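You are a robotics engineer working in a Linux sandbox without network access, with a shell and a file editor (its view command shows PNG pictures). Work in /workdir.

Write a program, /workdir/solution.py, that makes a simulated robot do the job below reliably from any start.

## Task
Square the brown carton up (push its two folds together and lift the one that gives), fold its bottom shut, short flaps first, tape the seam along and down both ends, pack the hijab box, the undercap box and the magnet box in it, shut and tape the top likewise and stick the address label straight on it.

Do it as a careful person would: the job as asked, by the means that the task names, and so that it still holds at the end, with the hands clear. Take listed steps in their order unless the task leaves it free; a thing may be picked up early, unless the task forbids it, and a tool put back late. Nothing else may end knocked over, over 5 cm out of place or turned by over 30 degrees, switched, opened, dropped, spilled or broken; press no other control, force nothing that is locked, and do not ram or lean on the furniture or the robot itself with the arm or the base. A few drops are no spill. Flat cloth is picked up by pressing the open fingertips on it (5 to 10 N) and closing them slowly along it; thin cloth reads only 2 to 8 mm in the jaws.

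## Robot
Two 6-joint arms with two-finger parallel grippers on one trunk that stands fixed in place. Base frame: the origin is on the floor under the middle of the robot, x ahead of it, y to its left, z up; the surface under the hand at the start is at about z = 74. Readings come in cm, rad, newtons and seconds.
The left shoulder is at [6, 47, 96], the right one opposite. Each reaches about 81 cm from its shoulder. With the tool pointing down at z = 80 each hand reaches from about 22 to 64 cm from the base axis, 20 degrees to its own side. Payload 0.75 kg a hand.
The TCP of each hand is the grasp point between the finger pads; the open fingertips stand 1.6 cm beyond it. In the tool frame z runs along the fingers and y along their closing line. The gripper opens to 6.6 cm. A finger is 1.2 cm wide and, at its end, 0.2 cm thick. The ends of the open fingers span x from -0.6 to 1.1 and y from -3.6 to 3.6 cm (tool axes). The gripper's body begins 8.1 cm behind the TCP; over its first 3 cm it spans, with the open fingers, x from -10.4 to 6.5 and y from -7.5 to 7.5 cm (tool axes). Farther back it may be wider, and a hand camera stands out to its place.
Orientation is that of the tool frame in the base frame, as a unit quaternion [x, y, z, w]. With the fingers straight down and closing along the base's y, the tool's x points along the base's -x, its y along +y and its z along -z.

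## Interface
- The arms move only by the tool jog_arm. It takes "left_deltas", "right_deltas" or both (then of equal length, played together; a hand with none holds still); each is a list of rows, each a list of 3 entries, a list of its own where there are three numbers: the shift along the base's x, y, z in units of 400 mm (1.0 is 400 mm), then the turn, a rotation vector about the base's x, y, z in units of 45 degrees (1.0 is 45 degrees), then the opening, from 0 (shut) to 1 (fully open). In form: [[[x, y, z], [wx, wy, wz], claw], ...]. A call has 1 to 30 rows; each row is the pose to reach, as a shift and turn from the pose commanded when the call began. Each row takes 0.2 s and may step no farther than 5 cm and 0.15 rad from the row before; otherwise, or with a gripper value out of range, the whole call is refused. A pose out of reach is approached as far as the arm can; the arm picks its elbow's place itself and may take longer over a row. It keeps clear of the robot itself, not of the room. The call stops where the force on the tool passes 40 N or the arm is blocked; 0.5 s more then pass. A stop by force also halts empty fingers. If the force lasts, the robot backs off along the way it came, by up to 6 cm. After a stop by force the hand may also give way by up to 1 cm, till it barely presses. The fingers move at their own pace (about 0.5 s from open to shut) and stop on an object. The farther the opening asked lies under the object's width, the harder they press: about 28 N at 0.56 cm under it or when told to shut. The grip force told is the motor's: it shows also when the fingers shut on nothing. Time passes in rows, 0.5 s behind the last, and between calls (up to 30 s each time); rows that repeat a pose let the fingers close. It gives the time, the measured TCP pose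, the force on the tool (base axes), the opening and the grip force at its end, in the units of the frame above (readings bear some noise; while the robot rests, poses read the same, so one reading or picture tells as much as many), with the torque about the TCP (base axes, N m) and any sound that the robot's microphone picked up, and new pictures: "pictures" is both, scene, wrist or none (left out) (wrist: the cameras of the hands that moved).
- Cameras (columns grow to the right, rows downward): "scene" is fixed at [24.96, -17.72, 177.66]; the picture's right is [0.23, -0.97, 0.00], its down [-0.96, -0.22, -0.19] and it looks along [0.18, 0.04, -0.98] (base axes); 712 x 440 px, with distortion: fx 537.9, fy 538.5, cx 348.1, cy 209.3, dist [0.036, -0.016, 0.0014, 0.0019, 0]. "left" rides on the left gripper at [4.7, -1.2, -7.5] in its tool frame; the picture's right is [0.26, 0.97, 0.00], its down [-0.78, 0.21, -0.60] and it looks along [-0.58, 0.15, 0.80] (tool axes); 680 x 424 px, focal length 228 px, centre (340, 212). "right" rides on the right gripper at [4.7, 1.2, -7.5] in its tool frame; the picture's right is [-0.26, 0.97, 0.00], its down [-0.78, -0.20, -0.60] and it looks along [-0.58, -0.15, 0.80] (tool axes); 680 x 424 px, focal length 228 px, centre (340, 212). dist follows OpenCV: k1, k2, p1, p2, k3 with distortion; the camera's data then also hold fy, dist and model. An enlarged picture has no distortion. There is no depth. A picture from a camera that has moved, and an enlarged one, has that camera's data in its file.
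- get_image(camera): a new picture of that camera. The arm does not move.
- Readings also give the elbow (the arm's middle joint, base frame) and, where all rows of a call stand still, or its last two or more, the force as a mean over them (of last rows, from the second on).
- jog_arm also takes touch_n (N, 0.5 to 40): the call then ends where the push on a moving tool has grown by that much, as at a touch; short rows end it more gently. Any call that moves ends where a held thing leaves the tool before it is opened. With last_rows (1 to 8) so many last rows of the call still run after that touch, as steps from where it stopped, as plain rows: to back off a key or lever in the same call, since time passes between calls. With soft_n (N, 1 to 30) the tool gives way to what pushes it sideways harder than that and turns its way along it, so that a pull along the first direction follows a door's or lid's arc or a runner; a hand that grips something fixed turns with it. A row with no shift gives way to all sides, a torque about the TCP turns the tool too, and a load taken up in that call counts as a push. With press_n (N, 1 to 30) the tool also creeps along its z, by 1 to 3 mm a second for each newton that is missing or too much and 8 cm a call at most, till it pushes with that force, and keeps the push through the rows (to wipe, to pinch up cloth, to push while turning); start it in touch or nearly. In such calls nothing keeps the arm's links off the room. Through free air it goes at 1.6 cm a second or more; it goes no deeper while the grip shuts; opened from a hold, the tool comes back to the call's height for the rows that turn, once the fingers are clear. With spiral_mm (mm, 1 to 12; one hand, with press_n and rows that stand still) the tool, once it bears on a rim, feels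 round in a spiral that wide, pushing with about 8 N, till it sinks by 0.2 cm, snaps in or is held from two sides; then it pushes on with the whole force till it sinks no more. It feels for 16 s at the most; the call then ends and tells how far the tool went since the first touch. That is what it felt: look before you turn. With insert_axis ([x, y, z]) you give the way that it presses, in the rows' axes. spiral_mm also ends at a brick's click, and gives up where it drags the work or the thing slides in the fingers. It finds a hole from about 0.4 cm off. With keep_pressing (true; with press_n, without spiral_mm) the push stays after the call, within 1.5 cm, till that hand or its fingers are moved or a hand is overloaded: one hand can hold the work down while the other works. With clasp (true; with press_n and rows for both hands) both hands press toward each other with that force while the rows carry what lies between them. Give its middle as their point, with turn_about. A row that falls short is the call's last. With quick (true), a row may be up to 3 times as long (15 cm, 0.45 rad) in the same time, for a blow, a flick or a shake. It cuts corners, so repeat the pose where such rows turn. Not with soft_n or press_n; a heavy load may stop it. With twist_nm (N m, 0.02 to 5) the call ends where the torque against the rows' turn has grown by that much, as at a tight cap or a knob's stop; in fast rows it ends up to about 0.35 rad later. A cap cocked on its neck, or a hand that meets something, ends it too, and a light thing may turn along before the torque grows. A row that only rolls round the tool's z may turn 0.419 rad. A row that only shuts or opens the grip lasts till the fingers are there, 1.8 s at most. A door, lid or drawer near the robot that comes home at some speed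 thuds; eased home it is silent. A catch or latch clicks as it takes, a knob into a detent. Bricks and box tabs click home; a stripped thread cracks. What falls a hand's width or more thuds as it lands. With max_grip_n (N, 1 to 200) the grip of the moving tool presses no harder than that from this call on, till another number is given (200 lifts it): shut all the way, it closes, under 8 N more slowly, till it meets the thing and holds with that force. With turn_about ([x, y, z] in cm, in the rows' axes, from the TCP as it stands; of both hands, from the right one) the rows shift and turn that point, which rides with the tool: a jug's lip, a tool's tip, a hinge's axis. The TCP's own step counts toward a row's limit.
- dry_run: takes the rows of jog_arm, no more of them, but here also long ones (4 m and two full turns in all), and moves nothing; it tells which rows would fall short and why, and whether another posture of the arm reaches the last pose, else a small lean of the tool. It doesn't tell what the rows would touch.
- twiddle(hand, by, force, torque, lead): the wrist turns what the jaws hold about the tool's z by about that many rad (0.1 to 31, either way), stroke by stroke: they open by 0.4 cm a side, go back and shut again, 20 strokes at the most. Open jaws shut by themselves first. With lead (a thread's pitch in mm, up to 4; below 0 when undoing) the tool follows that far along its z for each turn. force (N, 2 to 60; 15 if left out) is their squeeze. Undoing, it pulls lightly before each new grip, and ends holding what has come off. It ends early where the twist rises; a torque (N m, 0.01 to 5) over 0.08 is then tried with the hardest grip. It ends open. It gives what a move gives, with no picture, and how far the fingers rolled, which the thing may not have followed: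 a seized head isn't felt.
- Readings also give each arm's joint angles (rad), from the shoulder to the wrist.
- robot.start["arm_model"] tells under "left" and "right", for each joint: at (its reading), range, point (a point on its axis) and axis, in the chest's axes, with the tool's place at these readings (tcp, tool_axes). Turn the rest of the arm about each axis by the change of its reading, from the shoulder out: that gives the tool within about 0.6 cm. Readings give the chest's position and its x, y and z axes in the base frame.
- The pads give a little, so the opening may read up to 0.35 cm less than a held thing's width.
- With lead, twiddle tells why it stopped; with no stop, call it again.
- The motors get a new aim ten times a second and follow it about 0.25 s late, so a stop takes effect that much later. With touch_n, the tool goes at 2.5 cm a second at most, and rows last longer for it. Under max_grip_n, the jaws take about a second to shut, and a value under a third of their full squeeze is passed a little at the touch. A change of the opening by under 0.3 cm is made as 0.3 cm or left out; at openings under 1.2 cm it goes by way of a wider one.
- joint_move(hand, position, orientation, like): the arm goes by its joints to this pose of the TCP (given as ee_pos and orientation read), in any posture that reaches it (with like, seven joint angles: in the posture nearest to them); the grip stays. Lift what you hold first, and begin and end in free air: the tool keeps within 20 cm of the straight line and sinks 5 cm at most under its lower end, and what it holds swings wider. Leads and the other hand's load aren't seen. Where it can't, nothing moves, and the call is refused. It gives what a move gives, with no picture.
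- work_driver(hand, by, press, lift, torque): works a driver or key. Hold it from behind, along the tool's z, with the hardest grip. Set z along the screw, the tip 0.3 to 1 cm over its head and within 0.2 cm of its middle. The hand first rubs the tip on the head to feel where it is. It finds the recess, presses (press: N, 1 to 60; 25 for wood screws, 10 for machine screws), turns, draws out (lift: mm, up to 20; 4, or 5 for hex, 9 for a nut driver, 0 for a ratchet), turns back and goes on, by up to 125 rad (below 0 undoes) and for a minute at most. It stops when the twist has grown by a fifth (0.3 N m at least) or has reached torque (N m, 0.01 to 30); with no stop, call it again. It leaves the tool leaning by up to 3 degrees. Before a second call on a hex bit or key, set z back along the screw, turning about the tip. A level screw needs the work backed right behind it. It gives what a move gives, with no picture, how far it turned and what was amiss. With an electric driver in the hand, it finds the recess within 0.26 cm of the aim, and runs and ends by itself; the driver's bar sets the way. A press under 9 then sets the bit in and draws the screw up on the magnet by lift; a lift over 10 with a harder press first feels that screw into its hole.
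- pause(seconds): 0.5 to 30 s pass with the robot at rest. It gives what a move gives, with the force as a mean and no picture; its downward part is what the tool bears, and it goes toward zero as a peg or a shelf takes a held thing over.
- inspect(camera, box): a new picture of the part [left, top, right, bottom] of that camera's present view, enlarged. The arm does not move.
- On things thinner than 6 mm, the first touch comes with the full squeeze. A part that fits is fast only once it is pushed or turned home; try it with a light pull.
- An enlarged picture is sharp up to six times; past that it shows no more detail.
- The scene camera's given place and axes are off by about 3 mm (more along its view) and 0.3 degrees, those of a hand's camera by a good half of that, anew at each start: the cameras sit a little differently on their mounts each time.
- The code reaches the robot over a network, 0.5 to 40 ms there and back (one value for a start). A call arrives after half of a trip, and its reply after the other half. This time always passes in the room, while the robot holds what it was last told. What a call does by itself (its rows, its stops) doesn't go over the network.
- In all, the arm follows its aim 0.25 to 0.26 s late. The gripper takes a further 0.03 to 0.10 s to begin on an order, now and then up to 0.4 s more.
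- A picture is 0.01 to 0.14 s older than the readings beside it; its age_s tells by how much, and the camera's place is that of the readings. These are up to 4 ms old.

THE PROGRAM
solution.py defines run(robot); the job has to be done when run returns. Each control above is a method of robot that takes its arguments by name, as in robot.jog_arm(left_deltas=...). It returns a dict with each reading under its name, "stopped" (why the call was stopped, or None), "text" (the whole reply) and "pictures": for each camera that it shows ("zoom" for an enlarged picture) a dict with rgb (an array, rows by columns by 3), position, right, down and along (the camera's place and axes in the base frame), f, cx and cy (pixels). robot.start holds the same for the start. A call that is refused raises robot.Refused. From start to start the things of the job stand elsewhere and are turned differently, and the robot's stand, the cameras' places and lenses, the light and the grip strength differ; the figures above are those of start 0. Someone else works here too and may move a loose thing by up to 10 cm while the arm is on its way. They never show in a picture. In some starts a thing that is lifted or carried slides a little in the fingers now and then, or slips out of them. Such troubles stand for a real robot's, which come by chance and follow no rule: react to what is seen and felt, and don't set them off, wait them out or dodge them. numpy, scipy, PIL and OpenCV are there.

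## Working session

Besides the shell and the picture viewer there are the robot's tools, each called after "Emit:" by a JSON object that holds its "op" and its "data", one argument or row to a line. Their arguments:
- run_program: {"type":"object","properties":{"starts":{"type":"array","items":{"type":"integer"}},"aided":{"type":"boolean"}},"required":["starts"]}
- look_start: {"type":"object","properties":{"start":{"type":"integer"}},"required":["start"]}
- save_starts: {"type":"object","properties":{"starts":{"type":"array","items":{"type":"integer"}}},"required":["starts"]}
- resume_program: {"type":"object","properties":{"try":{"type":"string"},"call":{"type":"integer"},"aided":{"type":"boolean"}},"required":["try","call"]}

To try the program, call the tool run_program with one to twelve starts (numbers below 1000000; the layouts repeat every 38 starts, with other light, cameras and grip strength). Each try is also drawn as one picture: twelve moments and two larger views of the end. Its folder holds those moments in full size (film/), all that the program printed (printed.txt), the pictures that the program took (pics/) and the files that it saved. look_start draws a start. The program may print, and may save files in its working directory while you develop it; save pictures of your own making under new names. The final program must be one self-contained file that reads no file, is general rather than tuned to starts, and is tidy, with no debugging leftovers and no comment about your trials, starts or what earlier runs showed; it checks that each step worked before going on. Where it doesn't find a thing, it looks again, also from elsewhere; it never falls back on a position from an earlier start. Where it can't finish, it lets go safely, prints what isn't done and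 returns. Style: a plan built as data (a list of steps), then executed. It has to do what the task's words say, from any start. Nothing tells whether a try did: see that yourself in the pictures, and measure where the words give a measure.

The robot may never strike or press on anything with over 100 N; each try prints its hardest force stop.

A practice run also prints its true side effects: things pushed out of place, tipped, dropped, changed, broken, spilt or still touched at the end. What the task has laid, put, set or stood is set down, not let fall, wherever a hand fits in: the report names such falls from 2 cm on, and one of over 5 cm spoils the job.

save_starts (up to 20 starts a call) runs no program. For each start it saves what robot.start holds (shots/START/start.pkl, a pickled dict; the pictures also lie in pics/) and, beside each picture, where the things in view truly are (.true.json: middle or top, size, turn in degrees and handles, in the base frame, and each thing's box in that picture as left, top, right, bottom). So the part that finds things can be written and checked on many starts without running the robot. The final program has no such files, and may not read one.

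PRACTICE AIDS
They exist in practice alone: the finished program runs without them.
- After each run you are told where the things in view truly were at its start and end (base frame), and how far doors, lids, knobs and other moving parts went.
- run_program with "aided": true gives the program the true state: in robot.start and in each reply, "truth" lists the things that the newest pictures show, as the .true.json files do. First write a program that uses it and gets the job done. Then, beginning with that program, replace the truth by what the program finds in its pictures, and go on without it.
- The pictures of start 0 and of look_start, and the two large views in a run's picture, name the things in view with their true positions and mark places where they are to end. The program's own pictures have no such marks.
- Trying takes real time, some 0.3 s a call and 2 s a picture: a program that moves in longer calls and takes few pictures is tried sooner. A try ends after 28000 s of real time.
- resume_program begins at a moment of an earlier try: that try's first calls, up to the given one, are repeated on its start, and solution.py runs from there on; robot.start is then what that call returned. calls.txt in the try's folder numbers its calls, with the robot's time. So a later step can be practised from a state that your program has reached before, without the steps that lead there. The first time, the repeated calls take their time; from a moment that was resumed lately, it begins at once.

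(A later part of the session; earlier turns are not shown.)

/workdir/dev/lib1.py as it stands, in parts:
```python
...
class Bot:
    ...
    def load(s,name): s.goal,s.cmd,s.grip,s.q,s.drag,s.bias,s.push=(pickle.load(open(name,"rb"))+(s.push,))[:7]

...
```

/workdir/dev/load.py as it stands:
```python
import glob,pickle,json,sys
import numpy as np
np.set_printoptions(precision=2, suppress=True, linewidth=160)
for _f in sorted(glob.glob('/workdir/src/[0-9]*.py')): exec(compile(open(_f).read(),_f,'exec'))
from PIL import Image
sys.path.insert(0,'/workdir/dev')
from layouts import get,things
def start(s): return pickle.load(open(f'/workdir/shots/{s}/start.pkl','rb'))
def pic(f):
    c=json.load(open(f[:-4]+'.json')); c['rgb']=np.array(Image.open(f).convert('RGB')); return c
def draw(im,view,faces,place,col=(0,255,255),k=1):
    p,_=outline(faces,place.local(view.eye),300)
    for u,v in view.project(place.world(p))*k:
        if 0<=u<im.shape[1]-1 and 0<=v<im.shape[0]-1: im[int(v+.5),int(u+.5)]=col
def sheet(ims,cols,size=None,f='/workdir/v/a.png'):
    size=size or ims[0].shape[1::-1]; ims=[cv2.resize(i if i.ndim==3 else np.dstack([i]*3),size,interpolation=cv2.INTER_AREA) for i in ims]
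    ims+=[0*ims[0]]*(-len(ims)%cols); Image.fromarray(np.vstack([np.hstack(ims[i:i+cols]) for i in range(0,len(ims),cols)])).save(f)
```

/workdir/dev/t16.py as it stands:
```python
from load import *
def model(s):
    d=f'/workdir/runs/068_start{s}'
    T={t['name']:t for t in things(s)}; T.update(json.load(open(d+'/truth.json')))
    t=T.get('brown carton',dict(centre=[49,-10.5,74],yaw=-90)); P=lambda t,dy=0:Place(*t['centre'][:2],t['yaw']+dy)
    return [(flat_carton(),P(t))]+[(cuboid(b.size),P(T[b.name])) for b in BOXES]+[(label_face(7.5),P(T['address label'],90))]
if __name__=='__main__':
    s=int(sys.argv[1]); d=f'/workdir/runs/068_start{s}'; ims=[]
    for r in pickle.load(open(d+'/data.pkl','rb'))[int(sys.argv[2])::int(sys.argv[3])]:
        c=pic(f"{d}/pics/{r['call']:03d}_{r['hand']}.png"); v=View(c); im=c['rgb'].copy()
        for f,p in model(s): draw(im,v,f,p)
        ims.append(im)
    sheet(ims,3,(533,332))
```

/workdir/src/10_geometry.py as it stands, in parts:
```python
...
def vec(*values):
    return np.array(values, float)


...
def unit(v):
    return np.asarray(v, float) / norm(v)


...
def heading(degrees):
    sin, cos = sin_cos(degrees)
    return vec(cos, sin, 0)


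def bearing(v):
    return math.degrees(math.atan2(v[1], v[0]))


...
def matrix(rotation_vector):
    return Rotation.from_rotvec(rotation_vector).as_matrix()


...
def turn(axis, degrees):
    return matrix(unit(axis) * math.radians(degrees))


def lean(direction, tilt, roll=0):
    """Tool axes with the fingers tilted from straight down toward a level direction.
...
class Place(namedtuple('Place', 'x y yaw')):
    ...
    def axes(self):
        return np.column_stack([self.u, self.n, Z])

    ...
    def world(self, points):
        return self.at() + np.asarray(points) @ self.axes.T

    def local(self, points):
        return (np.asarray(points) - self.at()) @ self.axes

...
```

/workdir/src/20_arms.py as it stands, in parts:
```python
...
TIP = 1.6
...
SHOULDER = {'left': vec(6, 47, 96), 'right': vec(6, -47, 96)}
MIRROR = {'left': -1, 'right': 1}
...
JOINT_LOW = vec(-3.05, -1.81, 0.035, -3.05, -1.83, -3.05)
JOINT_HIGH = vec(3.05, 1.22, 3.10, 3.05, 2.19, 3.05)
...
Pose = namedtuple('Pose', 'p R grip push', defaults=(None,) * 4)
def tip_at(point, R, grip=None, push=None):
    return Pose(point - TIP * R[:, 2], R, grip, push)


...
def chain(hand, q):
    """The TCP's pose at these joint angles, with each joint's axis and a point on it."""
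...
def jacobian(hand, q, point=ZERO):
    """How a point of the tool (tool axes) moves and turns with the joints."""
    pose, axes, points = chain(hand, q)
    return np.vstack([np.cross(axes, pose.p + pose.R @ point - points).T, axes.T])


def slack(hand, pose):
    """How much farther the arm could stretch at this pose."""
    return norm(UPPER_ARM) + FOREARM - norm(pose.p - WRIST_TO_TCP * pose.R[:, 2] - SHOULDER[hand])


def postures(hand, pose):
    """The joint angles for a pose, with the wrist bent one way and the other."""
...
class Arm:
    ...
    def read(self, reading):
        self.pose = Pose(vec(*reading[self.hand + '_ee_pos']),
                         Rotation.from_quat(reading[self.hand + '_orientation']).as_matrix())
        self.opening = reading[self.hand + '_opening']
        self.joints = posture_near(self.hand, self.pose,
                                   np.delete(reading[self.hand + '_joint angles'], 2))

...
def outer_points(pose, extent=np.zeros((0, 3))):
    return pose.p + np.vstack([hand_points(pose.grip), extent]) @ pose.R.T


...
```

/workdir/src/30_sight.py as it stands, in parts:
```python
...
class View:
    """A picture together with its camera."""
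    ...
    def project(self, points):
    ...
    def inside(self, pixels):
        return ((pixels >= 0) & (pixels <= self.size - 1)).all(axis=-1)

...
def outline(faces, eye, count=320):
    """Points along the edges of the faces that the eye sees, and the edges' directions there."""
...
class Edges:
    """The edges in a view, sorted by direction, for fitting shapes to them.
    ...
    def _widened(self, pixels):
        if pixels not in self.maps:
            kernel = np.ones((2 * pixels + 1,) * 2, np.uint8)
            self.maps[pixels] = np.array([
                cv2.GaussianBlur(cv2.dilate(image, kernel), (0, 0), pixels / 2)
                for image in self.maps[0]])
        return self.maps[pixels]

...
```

View /workdir/v/a.png

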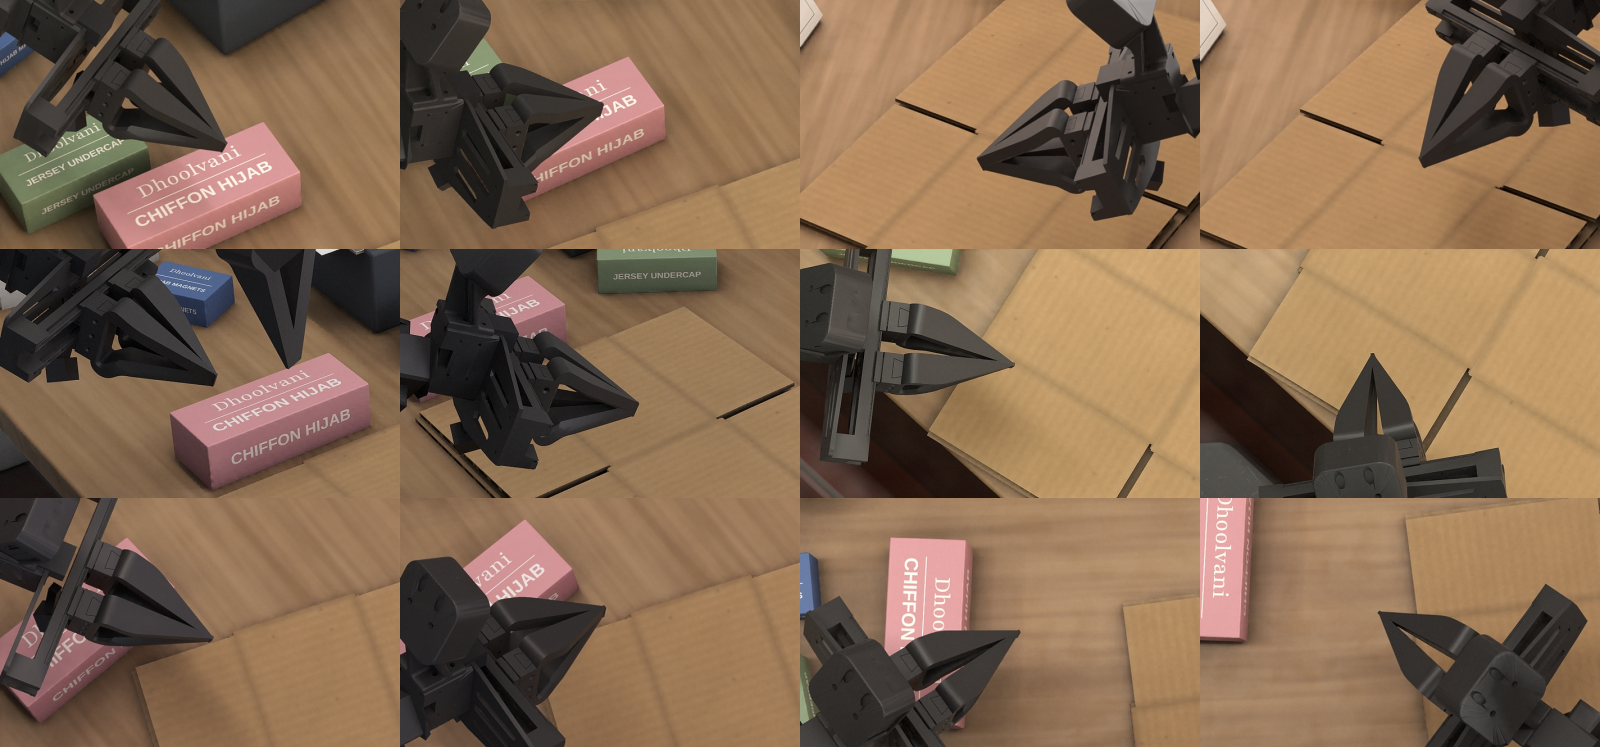

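```bash
cd /workdir/dev; ls ../runs/068_start15/pics/*.png | xargs -n1 basename | tr '\n' ' '; head -12 ../runs/068_start15/calls.txt | cut -c1-120; python -c "
import pickle; print([r['call'] for r in pickle.load(open('/workdir/runs/068_start15/data.pkl','rb'))])"; cat ../runs/068_start15/log.txt | head
```

```text
000_left.png 000_right.png 000_scene.png 002_scene.png 010_left.png 017_left.png 026_left.png 030_left.png 034_left.png 041_left.png 045_left.png 049_left.png 052_left.png 056_left.png 060_left.png 065_left.png 070_left.png 079_left.png 085_left.png 091_left.png 097_right.png 101_right.png 106_right.png 111_right.png 117_right.png 122_right.png 126_right.png 130_right.png 133_right.png 136_right.png 139_right.png 143_right.png 146_right.png 149_right.png 155_right.png 161_right.png 1 1.7 s jog_arm
2 1.7 s get_image
3 9.3 s jog_arm
4 10.2 s jog_arm
5 11.7 s joint_move
6 14.6 s jog_arm
7 15.6 s pause
8 15.7 s get_image
9 20.8 s jog_arm
10 25.7 s jog_arm
11 27.1 s jog_arm
12 28.1 s pause
[8, 13, 20, 23, 26, 31, 34, 37, 40, 43, 46, 50, 54, 61, 66, 71, 76, 79, 83, 87, 92, 96, 100, 103, 106, 109, 112, 115, 118, 121, 126, 131]cat: ../runs/068_start15/log.txt: No such file or directory
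```

```bash
cd /workdir/dev; python - <<'E'
s=open('t16.py').read()
s=s.replace("if __name__","""def data(s):
    d=f'/workdir/runs/068_start{s}'; fs=[f for f in sorted(glob.glob(d+'/pics/*t.png')) if '/000' not in f]
    return [dict(r,f=f) for r,f in zip(pickle.load(open(d+'/data.pkl','rb')),fs)]
if __name__""").replace("""pickle.load(open(d+'/data.pkl','rb'))[int""","data(s)[int").replace("""pic(f"{d}/pics/{r['call']:03d}_{r['hand']}.png")""","pic(r['f'])")
open('t16.py','w').write(s)
E
python t16.py 15 0 4
```

```text
(no output)
```

View /workdir/v/a.png

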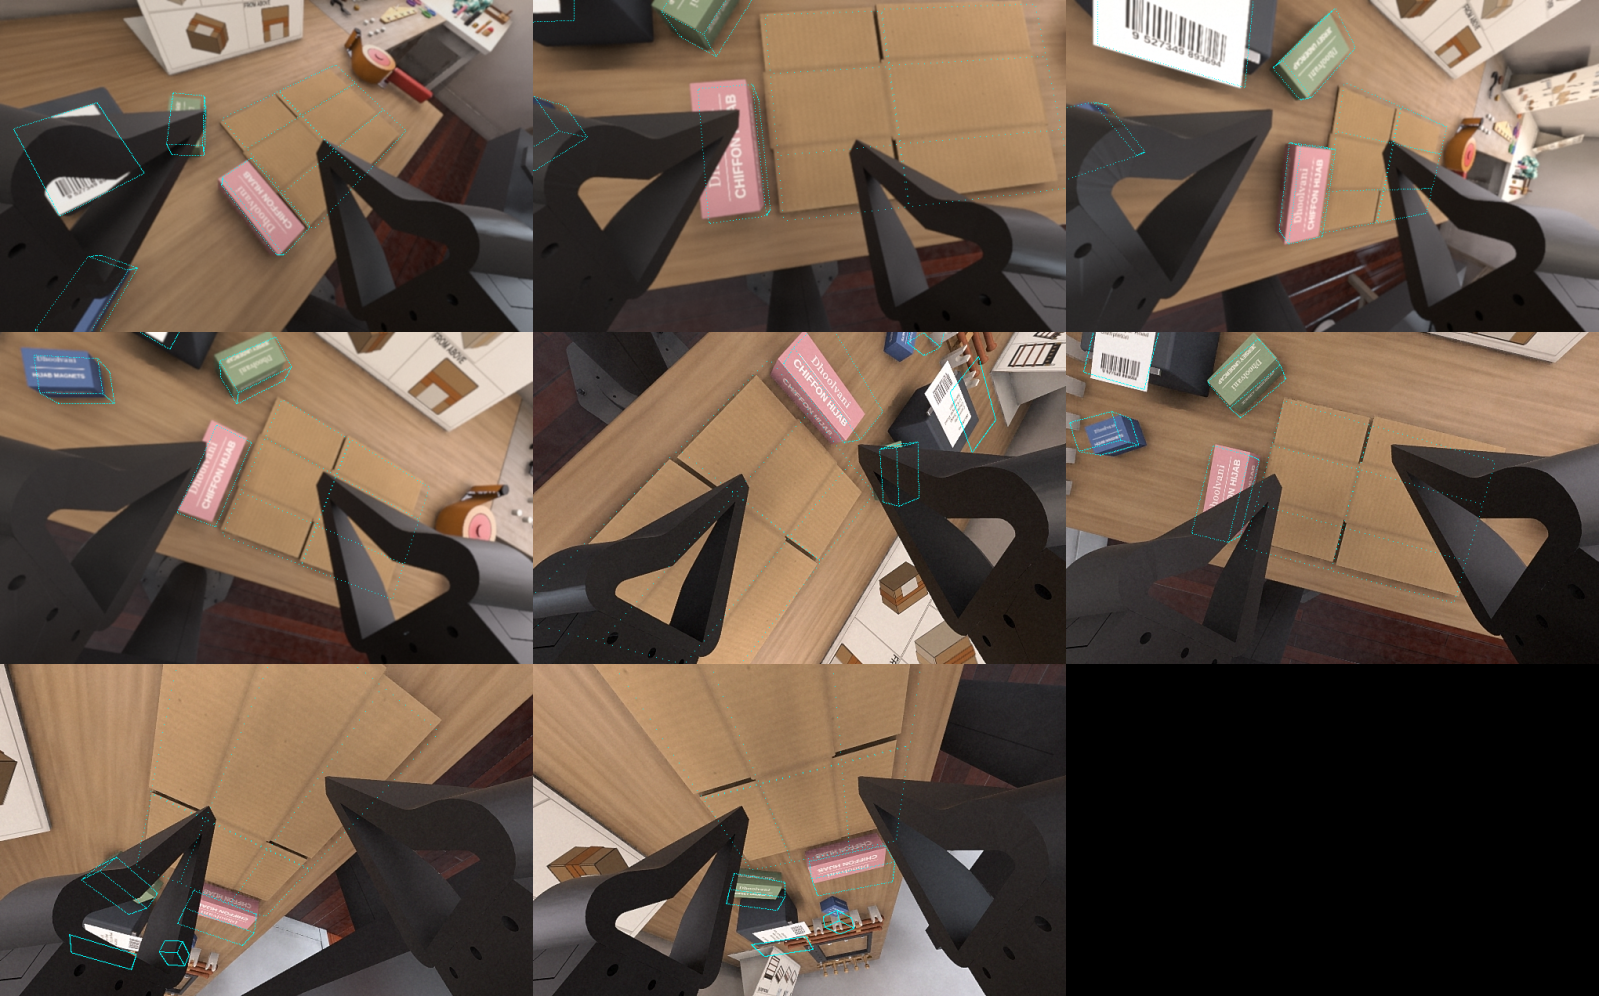

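```bash
cd /workdir/dev; cat > t17.py <<'E'
from t16 import *
from scipy.optimize import minimize
def fitpose(c,M,mask):
    v=View(c); E=Edges(v); P=[];D=[]
    for f,p in M:
        pts,d=outline(f,p.local(v.eye),260 if len(f)==6 and len(M) and f is M[0][0] else 70); P.append(p.world(pts)); D.append(d@p.axes.T)
    P=np.vstack(P); D=np.vstack(D); e0,A0=v.eye.copy(),v.axes.copy()
    E.maps[0]=E.maps[0]*(1-mask); 
    piv=e0+0*A0[2]
    def setp(x): v.eye=e0+x[:3]; v.axes=A0@matrix(np.radians(x[3:])).T
    def sc(x,sl):
        setp(x); px=v.project(P); way=v.project(P+.1*D)-px; b=np.round(np.arctan2(way[:,1],way[:,0])/np.pi*16).astype(int)%16
        return ndimage.map_coordinates(E._widened(sl) if sl else B,[b,px[:,1],px[:,0]],order=1).mean()
    B=np.array([cv2.GaussianBlur(m,(0,0),1.) for m in E.maps[0]])
    g=np.arange(-9,9.1,1.5); cand=sorted(((sc(np.r_[0,0,0,a,b,c_],4),a,b,c_) for a in g for b in g for c_ in g),reverse=True)[:6]
    out=[]
    for _,a,b,c_ in cand:
        x=np.r_[0,0,0,a,b,c_]
        for sl,st in((4,1.2),(2,.6),(0,.4),(0,.2)):
            x=minimize(lambda x:-sc(x,sl)+.001*(x[:3]@x[:3]),x,method='Nelder-Mead',options=dict(initial_simplex=np.vstack([x,x+st*np.diag([.5,.5,.5,1,1,1])]),maxfev=350,xatol=.02,fatol=1e-5)).x
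        out.append((sc(x,0),x))
    s,x=max(out,key=lambda o:o[0]); setp(x); return s,x,v
if __name__=='__main__':
    s=int(sys.argv[1]); M=model(s); Dt=data(s); res=[]; ims=[]
    mask={h:cv2.dilate((np.mean([pic(r['f'])['rgb'].max(2)<105 for r in Dt if r['hand']==h],0)>.85).astype(np.uint8),np.ones((11,11))) for h in('left','right')}
    for r in Dt:
        c=pic(r['f']); sc,x,v=fitpose(c,M,mask[r['hand']]); res.append(dict(r,x=x,sc=sc,eye=vec(*c['position']))); im=c['rgb'].copy()
        for f,p in M: draw(im,v,f,p)
        ims.append(im)
    pickle.dump(res,open(f'/workdir/v/fit{s}.pkl','wb')); sheet(ims,6,(266,166),f'/workdir/v/fit{s}.png')
E
(python t17.py 15 & python t17.py 32; wait); cat > t18.py <<'E'
from load import *
for s in(15,32):
  for r in pickle.load(open(f'/workdir/v/fit{s}.pkl','rb')):
    x=r['x']; w=np.radians(x[3:]); dp=x[:3]+np.cross(w,r['p']-r['eye']); dq=np.linalg.solve(jacobian(r['hand'],r['q']),np.r_[dp,w])
    print(s,r['hand'][0],round(r['sc'],2),'q',r['q'].round(1),'dp',dp.round(1),'w(tool)',(r['R'].T@x[3:]).round(1),'dq',np.degrees(dq).round(1))
E
python t18.py
```

```text
15 l 0.32 q [ 0.7  0.3  2.  -0.5 -0.2 -2.7] dp [-0.3 -0.   0.6] w(tool) [-0.5  1.  -0.9] dq [-0.  -0.8  0.6 -0.6 -1.   1.4]
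15 l 0.36 q [ 1.   0.6  1.3  2.5 -0.5  0.3] dp [-0.3  0.6 -0.2] w(tool) [-0.3 -1.  -1.1] dq [-0.1 -1.   1.6  0.7 -0.3  0.6]
15 l 0.32 q [ 1.   0.8  1.1 -0.6  0.7 -2.4] dp [-0.5 -0.4  0.3] w(tool) [-1.1  0.5 -0.4] dq [ 0.3 -0.6  0.7  0.6 -1.   0.2]
15 l 0.42 q [ 1.1  0.8  1.  -0.3  1.5 -0.5] dp [-0.3 -0.2  0. ] w(tool) [-0.1 -1.6  0.1] dq [ 0.2 -1.3  2.1  0.6 -2.1  0.3]
15 l 0.33 q [ 1.1  0.7  1.3 -0.8  0.8 -1.9] dp [-0.6 -0.5  0.2] w(tool) [-1.3 -0.1 -0.2] dq [ 0.5 -0.5  0.4  0.7 -0.8 -0. ]
15 l 0.31 q [0.8 0.8 0.9 0.2 0.8 2.8] dp [-0.2  0.1  0.2] w(tool) [-0.4  1.6 -0.7] dq [-0.2 -1.6  3.2  1.6 -2.8 -0.7]
15 l 0.31 q [ 0.7  0.5  1.6  0.8  1.  -0.1] dp [ 0.  -0.2 -0.5] w(tool) [ 0.2 -2.  -0.3] dq [ 0.3 -0.4  2.   1.1 -3.3 -1. ]
15 l 0.38 q [ 1.   0.4  1.6 -0.6  0.9 -0.7] dp [-0.4 -0.2  0.1] w(tool) [-1.  -1.3 -0.2] dq [ 0.4 -1.   1.6 -0.2 -1.9  0.9]
15 l 0.4 q [ 0.6  0.4  1.7  0.2  0.4 -2.6] dp [-0.1 -0.2  0.5] w(tool) [-0.5  1.  -0.1] dq [ 0.4 -0.7  0.5 -1.  -1.   1.4]
15 l 0.36 q [ 1.1  0.3  1.9 -1.4  0.3 -2. ] dp [-0.9 -0.1  0.2] w(tool) [-1.6  0.6 -0.6] dq [ 0.4 -1.   1.1 -0.1 -1.4  0.9]
15 l 0.31 q [ 1.1  0.4  1.9 -1.5  0.6 -0.4] dp [-0.6 -0.1  0.3] w(tool) [ 0.1 -1.9 -0.6] dq [ 0.1 -1.3  0.4  2.6 -1.5 -1.9]
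15 l 0.38 q [1.1 0.5 1.4 0.2 0.8 1. ] dp [-0.6  0.3 -0.1] w(tool) [ 2.  -0.8  0.4] dq [ 0.4 -1.9  4.1  0.7 -4.3 -0.8]
15 l 0.42 q [ 1.1  0.7  1.  -0.7  1.2 -1.6] dp [-0.4 -0.3  0.3] w(tool) [-1.6 -0.7 -0. ] dq [ 0.2 -1.2  1.4  0.8 -1.7  0. ]
15 l 0.37 q [ 1.1  0.4  1.9  0.8 -0.4  2. ] dp [-0.3  0.5  0.2] w(tool) [ 1.   1.  -0.4] dq [ 0.4 -0.7  1.9 -2.5 -2.4  3.1]
15 l 0.35 q [ 0.7  0.7  1.2 -2.7 -0.7 -0.1] dp [-0.8  0.1  0.1] w(tool) [-0.7 -1.1 -0.4] dq [ 0.1 -0.9  1.2  0.8 -0.9 -0.2]
15 l 0.34 q [ 0.9  0.3  2.1 -2.9  0.5 -0.1] dp [-0.6  0.2 -0.1] w(tool) [ 0.1 -1.1 -0.7] dq [ 0.5 -0.9  1.   1.3 -0.9 -0.3]
15 r 0.43 q [0.6 0.5 1.5 0.6 0.9 0.7] dp [0.6 0.  1. ] w(tool) [-3.8  2.   2.2] dq [-1.7 -0.4  0.3  5.3  0.  -2.3]
15 r 0.5 q [0.3 0.4 1.9 1.5 0.6 1.8] dp [ 1.6 -1.1  0.9] w(tool) [0.1 3.2 3.3] dq [-2.1  0.4 -1.   3.4  1.1 -0.4]
15 r 0.3 q [ 1.1  0.4  1.5 -0.8  1.5 -0.9] dp [-0.3 -0.7 -0.4] w(tool) [-5.1 -3.5 -1.5] dq [-1.8  0.1 -1.7  5.4  1.5 -4. ]
15 r 0.35 q [0.5 0.4 1.8 1.4 0.4 1.3] dp [ 1.2 -1.4  1.2] w(tool) [-1.6  2.3  3.2] dq [-2.4 -1.1  0.6  4.5  1.  -2.2]
15 r 0.46 q [ 0.8  0.4  1.4 -0.5  0.8 -2.6] dp [ 0.2 -0.6 -0.3] w(tool) [ 2.4 -2.1  3. ] dq [-1.8 -0.  -0.5  5.5  0.4 -2.5]
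15 r 0.38 q [0.7 0.2 1.9 0.4 0.8 0.4] dp [0.  0.1 0.9] w(tool) [-3.2  0.4  2.7] dq [-1.3 -1.   0.4  4.5  0.2 -1.4]
15 r 0.36 q [ 0.9  0.6  1.4 -0.8  0.7 -2.1] dp [ 0.3 -1.6 -0.3] w(tool) [ 0.8 -3.1  3.1] dq [-2.  -1.3  1.4  5.  -0.5 -2. ]
15 r 0.31 q [ 0.4  0.3  1.7 -0.   0.9 -2. ] dp [ 0.4 -0.5  0.1] w(tool) [ 1.2 -4.2  2.6] dq [-2.9  0.6 -1.3  6.8  1.3 -4.5]
15 r 0.28 q [ 0.5  0.5  1.5 -0.1  1.1 -1.8] dp [ 0.3 -0.8 -0.1] w(tool) [ 0.6 -6.1  1.7] dq [-3.6  0.3 -0.8  7.   0.7 -4.9]
15 r 0.33 q [ 0.8  0.5  1.5 -0.4  1.1 -1.1] dp [-0.2 -0.5 -0.2] w(tool) [-2.5 -4.   1.7] dq [-2.  -0.4 -0.1  5.6  0.2 -3.1]
15 r 0.28 q [ 1.1  0.8  1.1 -1.   1.2 -2.1] dp [ 0.2 -1.6 -0.6] w(tool) [ 2.  -4.6  1.4] dq [-1.9 -1.9  2.1  5.1 -0.9 -1.6]
15 r 0.52 q [ 0.7  0.2  1.8  0.1  1.2 -0.3] dp [-0.3  0.1  0.9] w(tool) [-4.7 -1.1  1.6] dq [-2.1 -0.6 -0.8  5.2  2.  -2.4]
15 r 0.45 q [ 0.6  0.7  1.2  0.1  1.3 -1. ] dp [0.1 0.  0.3] w(tool) [-3.1 -4.6  0.5] dq [-2.2  0.2 -0.8  5.7  1.  -3. ]
15 r 0.43 q [ 0.7  0.1  2.3 -2.3  0.4 -0.5] dp [ 0.9 -1.8  0. ] w(tool) [-3.1 -1.   3.4] dq [-2.  -0.6 -0.3  5.6 -1.1 -2.9]
15 r 0.45 q [ 0.2  0.3  2.1 -1.6 -0.5 -1.2] dp [ 1.3 -1.4  0.8] w(tool) [-0.2  3.2  3.3] dq [-2.1 -0.1 -0.2  4.  -0.3 -1.3]
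15 r 0.36 q [ 0.8  0.5  1.4  2.7 -0.7  0.3] dp [ 0.1 -0.9  0.2] w(tool) [ 2.1 -0.3  2.9] dq [-1.7 -1.5  1.5  4.2  0.9 -1.6]
32 l 0.29 q [ 1.3  0.3  1.9  1.2 -0.4  2.1] dp [-0.3 -0.1  0.3] w(tool) [-0.6  0.5  0.4] dq [ 0.3 -0.4  0.2 -1.3  0.1  0.9]
32 l 0.32 q [ 1.2  0.3  1.9 -1.   0.5 -0.7] dp [-1.  -1.1  0.4] w(tool) [-1.1 -0.4  1.4] dq [ 1.7  0.2 -0.8 -0.7  0.5  0.3]
32 l 0.27 q [ 1.1  0.4  1.7 -0.6  0.4 -1.5] dp [-0.9 -1.   0.9] w(tool) [-0.7  0.3  1.9] dq [ 1.6 -0.2 -1.3 -0.6  1.4 -0.5]
32 l 0.32 q [ 1.5  0.5  1.5 -1.1  0.7 -2.1] dp [-1.1 -0.4  0.4] w(tool) [-1.5  1.3  0.4] dq [ 0.9 -0.5  0.5 -0.7 -1.2  0.7]
32 l 0.31 q [ 1.3  0.4  1.7 -0.9  0.4 -1.9] dp [-1.  -0.6  0.2] w(tool) [-1.4  0.7  1.1] dq [ 1.  -0.2  0.3 -1.7 -1.   1.2]
32 l 0.3 q [ 1.5  0.6  1.5  1.6 -0.6  1.4] dp [-0.7  0.2  0.1] w(tool) [0.3 1.3 0.3] dq [ 0.9 -0.4  1.6 -3.3 -0.9  3.4]
32 l 0.25 q [ 1.1  0.6  1.3 -0.   0.6 -2.6] dp [-0.4 -0.5  0.2] w(tool) [-0.6  0.4  0.9] dq [ 0.5  0.1 -0.3  0.  -0.3 -0.5]
32 l 0.28 q [ 1.3  0.8  1.  -0.7  1.  -1.9] dp [-1.1 -0.7  0.1] w(tool) [-1.   1.8  0.5] dq [ 1.5 -0.1  0.8 -2.3 -1.1  2.2]
32 l 0.28 q [1.1 0.5 1.5 1.2 0.6 0.7] dp [-0.3 -0.  -0.4] w(tool) [-0.2 -0.7  1. ] dq [ 0.6 -0.   0.5 -0.4 -1.1 -0.6]
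32 l 0.37 q [1.  0.6 1.2 0.7 1.  1.7] dp [-0.1 -0.1 -0.2] w(tool) [ 0.6 -0.6  0.1] dq [ 0.4 -0.3  0.7 -0.8 -1.2  0.4]
32 l 0.22 q [1.2 0.7 1.1 0.3 1.2 0.5] dp [ 0.2 -0.2  0.2] w(tool) [-0.1 -0.7  0.8] dq [ 0.1  0.1 -0.5 -0.5 -0.2 -0.4]
32 l 0.25 q [1.  0.5 1.5 0.7 1.1 0.6] dp [-0.1 -0.4 -0.2] w(tool) [-0.6 -1.4  0.4] dq [ 0.9  0.2 -0.3 -1.6 -1.2  1.3]
32 l 0.38 q [1.1 0.4 1.8 1.5 0.3 0.6] dp [-0.4 -0.  -0.3] w(tool) [-0.3 -0.6  1.1] dq [ 0.6  0.1  0.2 -0.6 -0.8 -0.2]
32 l 0.28 q [1.1 0.5 1.6 1.2 0.4 0.8] dp [-0.3 -0.  -0.3] w(tool) [-0.1 -0.6  1.1] dq [ 0.5  0.1  0.3 -0.6 -0.8 -0.4]
32 l 0.25 q [1.  0.7 1.3 0.2 0.3 2.9] dp [-0.7 -0.4  0. ] w(tool) [0.1 0.8 1.1] dq [ 0.9 -0.1  0.6 -1.5 -1.5  0.9]
32 l 0.25 q [1.1 0.6 1.5 0.6 0.3 2. ] dp [-0.5 -0.3 -0. ] w(tool) [0.6 0.1 1.3] dq [ 0.9 -0.   0.2 -1.6 -1.1  0.7]
32 r 0.19 q [0.6 0.2 2.  0.7 1.  1.5] dp [ 0.6  0.2 -0.3] w(tool) [0.4 1.3 0.2] dq [-0.8  1.6 -1.1  1.5  0.6 -1.6]
32 r 0.26 q [ 0.5  0.2  1.7 -0.1  1.1 -2.1] dp [-0.3  0.5  0.3] w(tool) [ 0.4 -0.3 -0.3] dq [ 0.6 -0.4 -0.2  0.4  0.4 -0. ]
32 r 0.39 q [-0.1  0.6  1.6  0.4  1.9 -0.7] dp [ 0.9 -0.1 -0.4] w(tool) [-2.5 -0.2 -2.4] dq [-0.8  2.6 -2.4  1.6  1.4 -2.3]
32 r 0.22 q [ 1.1 -0.   2.2 -0.3  0.6  2.9] dp [-0.1 -0.3  0.7] w(tool) [0.6 1.2 0.3] dq [-0.9 -1.8  0.6  2.5 -0.2 -2.7]
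32 r 0.35 q [ 1.4  0.5  1.6 -1.   1.6 -1.5] dp [-0.1 -0.5 -0.5] w(tool) [-0.2 -1.6 -1.4] dq [-0.3 -0.1  0.6  1.4 -0.3 -1.1]
32 r 0.25 q [0.5 0.1 1.9 0.6 1.5 0.6] dp [-0.3  0.7  0.2] w(tool) [-1.6 -0.5 -0.5] dq [ 0.8 -1.   0.8  1.2 -1.6  0.1]
32 r 0.22 q [ 0.4 -0.2  2.4  0.8  0.6  1.2] dp [ 0.1 -1.   0.5] w(tool) [-1.5  1.8  0.6] dq [-2.8 -1.6  1.7  4.3  0.8 -5.2]
32 r 0.26 q [ 0.8  0.   2.  -0.1  0.7  3. ] dp [-0.4 -0.5  0.7] w(tool) [ 0.1  1.8 -0.2] dq [-0.4 -2.4  2.   1.  -1.4 -1.4]
32 r 0.47 q [-0.2 -0.2  2.6  1.4  0.8  1.7] dp [ 0.6 -0.9 -0.1] w(tool) [0.2 0.7 0.3] dq [-2.4  1.6 -0.8  0.3  1.6 -1.9]
32 r 0.23 q [ 0.9  0.2  2.  -0.5  0.7 -2.6] dp [-0.  -0.6 -0.1] w(tool) [ 0.9 -0.   0.2] dq [-1.1 -0.9  1.2  1.6 -1.1 -1.9]
32 r 0.3 q [ 0.9 -0.1  2.2 -0.6  0.6 -2.5] dp [-0.2 -0.5 -0.1] w(tool) [ 0.4 -0.1 -0.1] dq [-0.5 -0.9  1.1  0.8 -0.5 -1.1]
32 r 0.42 q [-0.3  0.2  2.3  1.2  1.2  1.4] dp [ 0.7 -0.2 -0.1] w(tool) [-0.2  1.2 -0.2] dq [-0.3  1.2 -0.9  1.3  0.  -1.1]
32 r 0.28 q [ 0.6  0.4  1.6  0.   1.8 -0.8] dp [-0.4  0.5 -0. ] w(tool) [-0.5 -1.3 -0.8] dq [ 0.3 -0.5  0.6  1.5 -0.7 -0.2]
32 r 0.21 q [ 0.8 -0.1  2.2  0.3  0.5  2.5] dp [ 0.2 -0.6  0.7] w(tool) [1.  1.6 0.1] dq [-2.3 -1.6  0.7  5.7  0.7 -6.7]
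32 r 0.47 q [ 1.  -0.1  2.2 -0.9  0.5 -2.3] dp [ 0.1 -0.3 -0. ] w(tool) [ 0.6 -0.8 -0.2] dq [-1.  -0.3 -0.1  3.3 -0.4 -3.9]
32 r 0.28 q [ 1.1 -0.2  2.5 -1.2  0.4 -2. ] dp [-0.2 -0.7 -0.2] w(tool) [ 0.2 -0.4  0.1] dq [-0.6 -0.9  1.2  0.4 -0.5 -0.6]
```

```bash
cd /workdir/dev; cat > t18.py <<'E'
from load import *
def grav(h,q):
    pose,ax,pt=chain(h,q); ms=[(1.5,(pt[1]+pt[2])/2,1),(1.2,(pt[2]+pt[3])/2,2),(1.2,pose.p-11*pose.R[:,2]-1*pose.R[:,0],5)]
    return np.array([sum(np.cross(c-pt[j],-9.8*m*Z)@ax[j] for m,c,k in ms if k>=j) for j in range(6)])/100
for extra in('','m','mg','mb','mgb'):
  print('---',extra)
  for s in(15,32):
    for h in('left','right'):
      A=[];b=[]
      for r in pickle.load(open(f'/workdir/v/fit{s}.pkl','rb')):
        if r['hand']!=h: continue
        x=r['x']; w=np.radians(x[3:]); J=jacobian(h,r['q'],r['R'].T@(r['eye']-r['p']))
        cols=[J]
        if 'm' in extra: cols.append(np.block([[r['R']*10,0*r['R']],[0*r['R'],r['R']*.15]])/57.3*57.3/57.3*5.73)
        if 'g' in extra: cols.append((J*grav(h,r['q']))[:,1:5]*[.1,.2,1,1])
        if 'b' in extra: cols.append(J*r['drag']*.2)
        W=np.r_[[1/.25]*3,[1/.009]*3]; A.append(np.hstack(cols)*W[:,None]); b.append(np.r_[x[:3],w]*W)
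      A=np.array(A); b=np.array(b); wt=np.ones(len(b))
      n=A.shape[2]
      for it in range(8):
        p=np.linalg.lstsq(np.vstack([(A*wt[:,None,None]).reshape(-1,n),np.eye(n)/.04]),np.r_[(b*wt[:,None]).ravel(),np.zeros(n)],rcond=None)[0]
        res=b-A@p; wt=1/np.sqrt(1+(res**2).mean(1)/1.5)
      print(s,h[0],np.degrees(p).round(1),'res cm/deg',(np.median(np.abs(res),0)*1.48/W*[1,1,1,57,57,57]).round(2))
E
python t18.py
```

```text
--- 
15 l [ 0.2 -0.8  1.   0.5 -1.3  0.2] res cm/deg [0.14 0.13 0.18 0.31 0.35 0.2 ]
15 r [-1.9 -0.5  0.1  5.2  0.3 -2.4] res cm/deg [0.23 0.27 0.29 0.28 0.8  0.34]
32 l [ 0.8 -0.1  0.2 -1.3 -1.1  0.7] res cm/deg [0.25 0.2  0.22 0.19 0.44 0.27]
32 r [-0.4 -0.5  0.5  1.3 -0.5 -1.2] res cm/deg [0.36 0.65 0.47 0.75 0.44 0.4 ]
--- m
15 l [ 0.2 -0.8  1.   0.5 -1.3  0.2  0.1  0.8  0.1 -0.   0.1 -0.1] res cm/deg [0.15 0.14 0.17 0.31 0.35 0.2 ]
15 r [-1.9 -0.5  0.1  5.2  0.3 -2.4  1.3  0.2 -0.7  0.3 -0.5 -0. ] res cm/deg [0.23 0.26 0.29 0.29 0.79 0.33]
32 l [ 0.8 -0.   0.1 -1.3 -1.   0.7 -2.3  0.8 -1.3 -0.   0.1 -0. ] res cm/deg [0.21 0.2  0.21 0.19 0.45 0.25]
32 r [-0.4 -0.4  0.5  1.3 -0.5 -1.2 -1.6  2.1 -1.   0.1  0.3 -0.2] res cm/deg [0.34 0.59 0.45 0.75 0.43 0.38]
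--- mg
15 l [ 0.2 -1.   0.2  0.5 -1.3  0.2  0.1  0.9  0.1 -0.   0.  -0.1  0.1  0.8  0.3 -0.2] res cm/deg [0.14 0.14 0.17 0.31 0.32 0.22]
15 r [-1.9  0.2  0.3  5.2  0.3 -2.4  1.2  0.1 -0.7  0.3 -0.5 -0.  -0.6 -0.2 -0.   0.1] res cm/deg [0.21 0.25 0.3  0.28 0.64 0.3 ]
32 l [ 0.8 -0.4 -0.1 -1.3 -1.2  0.7 -2.2  0.8 -1.2  0.   0.3 -0.   0.3  0.2  0.2  0.5] res cm/deg [0.2  0.2  0.21 0.14 0.52 0.29]
32 r [-0.4 -1.   0.9  1.3 -0.5 -1.2 -1.6  2.1 -1.   0.2  0.  -0.2  0.8 -0.4 -0.2 -0.3] res cm/deg [0.33 0.6  0.42 0.72 0.53 0.3 ]
--- mb
15 l [ 0.2 -0.8  1.   0.5 -1.3  0.2  0.2  0.7  0.3  0.1  0.1 -0.1  0.2 -0.4 -0.7 -0.3 -0.4  0.5] res cm/deg [0.16 0.14 0.14 0.37 0.26 0.21]
15 r [-1.9 -0.4  0.1  5.2  0.3 -2.4  1.1  0.2 -0.6  0.3 -0.5 -0.   0.3 -0.3  0.2 -0.4  0.5  0.3] res cm/deg [0.25 0.23 0.29 0.21 0.65 0.36]
32 l [ 0.8 -0.   0.1 -1.3 -1.   0.7 -2.3  0.8 -1.3 -0.   0.1 -0.   0.  -0.1 -0.  -0.4  0.1  0.1] res cm/deg [0.22 0.19 0.23 0.16 0.39 0.22]
32 r [-0.3 -0.4  0.5  1.4 -0.5 -1.2 -1.5  2.2 -1.2  0.2  0.1 -0.2 -0.7  1.3  0.2  1.  -0.  -0.3] res cm/deg [0.34 0.59 0.25 0.84 0.31 0.4 ]
--- mgb
15 l [ 0.2 -0.8  0.5  0.5 -1.3  0.2  0.2  0.8  0.3  0.1  0.1 -0.1 -0.   0.6  0.3 -0.2  0.2 -0.3 -0.6 -0.1 -0.4  0.5] res cm/deg [0.15 0.14 0.13 0.41 0.22 0.19]
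15 r [-1.9  0.2  0.6  5.2  0.3 -2.4  1.2  0.2 -0.5  0.4 -0.5 -0.  -0.6 -0.6 -0.1  0.1  0.3 -0.2 -0.2 -0.5  0.4  0.2] res cm/deg [0.23 0.22 0.26 0.22 0.62 0.36]
32 l [ 0.8 -0.5 -0.1 -1.3 -1.1  0.7 -2.2  0.8 -1.3  0.1  0.4 -0.   0.4  0.2  0.3  0.5 -0.  -0.2  0.1 -0.3  0.   0.3] res cm/deg [0.19 0.2  0.18 0.12 0.46 0.24]
32 r [-0.4 -0.5  0.1  1.4 -0.6 -1.2 -1.6  2.2 -1.3  0.2 -0.1 -0.2  0.2  0.4  0.1 -0.6 -0.6  1.2  0.3  1.1 -0.7 -0.4] res cm/deg [0.34 0.6  0.29 0.76 0.46 0.29]
```

```bash
cd /workdir/dev; cat > t19.py <<'E'
from load import *
O={('left',15):[0.2,-0.8,1.,0.5,-1.3,0.2],('right',15):[-1.9,-0.5,0.1,5.2,0.3,-2.4],('left',32):[0.8,-0.1,0.2,-1.3,-1.1,0.7],('right',32):[-0.4,-0.5,0.5,1.3,-0.5,-1.2]}
for (h,s),o in O.items():
    out=[]
    for r,z in((25,78),(35,78),(45,78),(52,78),(35,95)):
        p=Pose(SHOULDER[h]*[1,1,0]+vec(r,0,z),lean(X,0)); q=postures(h,p)[0]; out.append((chain(h,q+np.radians(o))[0].p-p.p).round(1))
    print(h,s,*out)
def cands(h,v):
    o=[]
    for x,y,z,sw,tl in itertools.product((32,42,52),range(-40,31,10),(87,100,114),(-70,-35,0,35,70),(45,68,90,110)):
        tip=vec(x,y,z); pose=tip_at(tip,lean(heading(bearing(tip-SHOULDER[h])+sw),tl),0); sight=unit(tip-v.eye)
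        if slack(h,pose)<5 or abs(sight@pose.R[:,2])>.5 or not v.inside(v.project(tip)): continue
        q=postures(h,pose)[0]
        if (q<JOINT_LOW+.1).any() or (q>JOINT_HIGH-.1).any() or q[4]<.25 or outer_points(pose)[:,2].min()<83: continue
        o.append((pose,q))
    return o
def rows(h,q,v):
    pose=chain(h,q)[0]; tip=pose.p+TIP*pose.R[:,2]; s=unit(tip-v.eye); B=np.linalg.svd(s[None])[2][1:]
    A=np.zeros((3,18)); k=6*(h=='right'); A[:,k:k+6]=jacobian(h,q,TIP*Z)[:3]; A[:,12:15]=-np.eye(3); A[:,15:]=-np.cross(np.eye(3),tip-v.eye).T
    return A,B,s
for s in(22,32,12,15,8):
  v=View(start(s)['pictures']['scene'])
  for typ in(0,1):
    I=np.diag(1/np.r_[np.tile(np.radians([2,1.2,1.5,3.5,2.5,2]),2),[.3]*3,[.005]*3]**2)
    W=[]
    for h in('left','right'):
        d=Y*MIRROR[h]
        for pose in(tip_at(vec(42,-8,76)-d*14,lean(d,10)),tip_at(vec(42,-8,86)-d*11,lean(d,80)),tip_at(vec(42,-8,92),lean(turn(Z,40)@d,45))):
            A,B,si=rows(h,postures(h,pose)[0],v); C=A.copy(); C[:,12:]-=np.outer(si/si[2],C[2,12:]); W.append(C)
        if typ:
            A,_,_=rows(h,postures(h,Pose(SHOULDER[h]*[1,1,0]+vec(35,0,80),lean(X,0)))[0],v); A[:,12:]=0; I+=A.T@A/.5**2
    W=np.vstack(W); C={h:[(p,q,(lambda A,B,_:B@A)(*rows(h,q,v))) for p,q in cands(h,v)] for h in('left','right')}
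    out=[]
    for k in range(7):
        for h in C:
            p,q,A=min(C[h],key=lambda c:np.trace(W@np.linalg.solve(I+c[2].T@c[2]/.15**2,W.T))); I=I+A.T@A/.15**2
            C[h]=[c for c in C[h] if c[0] is not p]
            if s==22 and typ and k<5: print('   ',h,p.p.round(0),q.round(1))
        sd=np.sqrt(np.diag(W@np.linalg.solve(I,W.T))).reshape(-1,3).max(0); out.append(sd.round(2))
    print(s,typ,len(C['left']),*out[2::2],np.degrees(np.sqrt(np.diag(np.linalg.inv(I))))[:6].round(1))
E
python t19.py
```

```text
left 15 [-0.1 -0.2  0.1] [-0.1 -0.2  0.2] [ 0.  -0.3  0.2] [ 0.1 -0.3  0.3] [-0.1 -0.3  0. ]
right 15 [0.  0.  0.2] [ 0.  -0.   0.3] [ 0.  -0.1  0.4] [ 0.  -0.1  0.5] [-0.1  0.5  0.3]
left 32 [ 0.3 -0.1 -0. ] [ 0.3 -0.2  0. ] [ 0.3 -0.3  0. ] [ 0.3 -0.3  0. ] [ 0.3 -0.1 -0. ]
right 32 [-0.1  0.   0.1] [-0.   0.   0.1] [-0.   0.   0.2] [0.  0.  0.2] [-0.1  0.2  0.1]
22 0 248 [0.3  0.24 0.51] [0.15 0.16 0.31] [0.12 0.14 0.25] [0.1 0.3 0.4 0.3 0.3 2. ]
    left [43. 11. 88.] [ 0.4  0.8  1.5  1.2  1.4 -2.2]
    right [ 31. -10. 113.] [ 1.4  0.4  1.7 -1.8  1.8  2. ]
    left [ 32.  21. 113.] [ 0.3 -0.1  2.4  2.1  1.5 -2.4]
    right [ 42. -11.  88.] [ 0.5  0.6  1.5  0.9  1.2 -1.9]
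    left [31.  1. 88.] [ 1.4  0.5  1.9 -1.9  0.9  2.4]
    right [31.  9. 88.] [ 1.4  0.7  1.5 -1.7  0.8  2.2]
    left [ 31.  19. 113.] [ 1.4  0.2  2.  -1.7  1.9  2.1]
    right [ 32. -31.  88.] [-0.1  0.4  2.3  1.1  1.4 -2.7]
    left [52. 11. 88.] [ 0.3  1.   1.   1.2  1.4 -2. ]
    right [ 32. -11. 115.] [ 0.7 -0.1  1.5  0.6  1.2 -1. ]
22 1 248 [0.25 0.2  0.38] [0.15 0.15 0.29] [0.12 0.13 0.25] [0.1 0.3 0.3 0.3 0.3 2. ]
32 0 280 [0.24 0.22 0.44] [0.15 0.15 0.3 ] [0.12 0.14 0.27] [0.1 0.3 0.4 0.3 0.3 2. ]
32 1 280 [0.21 0.2  0.38] [0.15 0.14 0.29] [0.12 0.13 0.26] [0.1 0.4 0.5 0.3 0.3 2. ]
12 0 169 [0.28 0.46 0.61] [0.16 0.27 0.27] [0.13 0.23 0.22] [0.2 0.2 0.3 0.2 0.4 2. ]
12 1 169 [0.23 0.44 0.5 ] [0.17 0.28 0.27] [0.14 0.23 0.21] [0.2 0.2 0.3 0.2 0.4 2. ]
15 0 210 [0.33 0.49 0.48] [0.22 0.32 0.24] [0.19 0.26 0.18] [0.2 0.3 0.4 0.3 0.3 2. ]
15 1 210 [0.29 0.48 0.31] [0.21 0.28 0.21] [0.17 0.24 0.18] [0.2 0.3 0.4 0.3 0.3 2. ]
8 0 225 [0.24 0.28 0.37] [0.15 0.2  0.28] [0.12 0.16 0.24] [0.1 0.3 0.5 0.3 0.3 2. ]
8 1 225 [0.21 0.32 0.33] [0.13 0.18 0.25] [0.12 0.15 0.21] [0.1 0.3 0.5 0.3 0.3 2. ]
```

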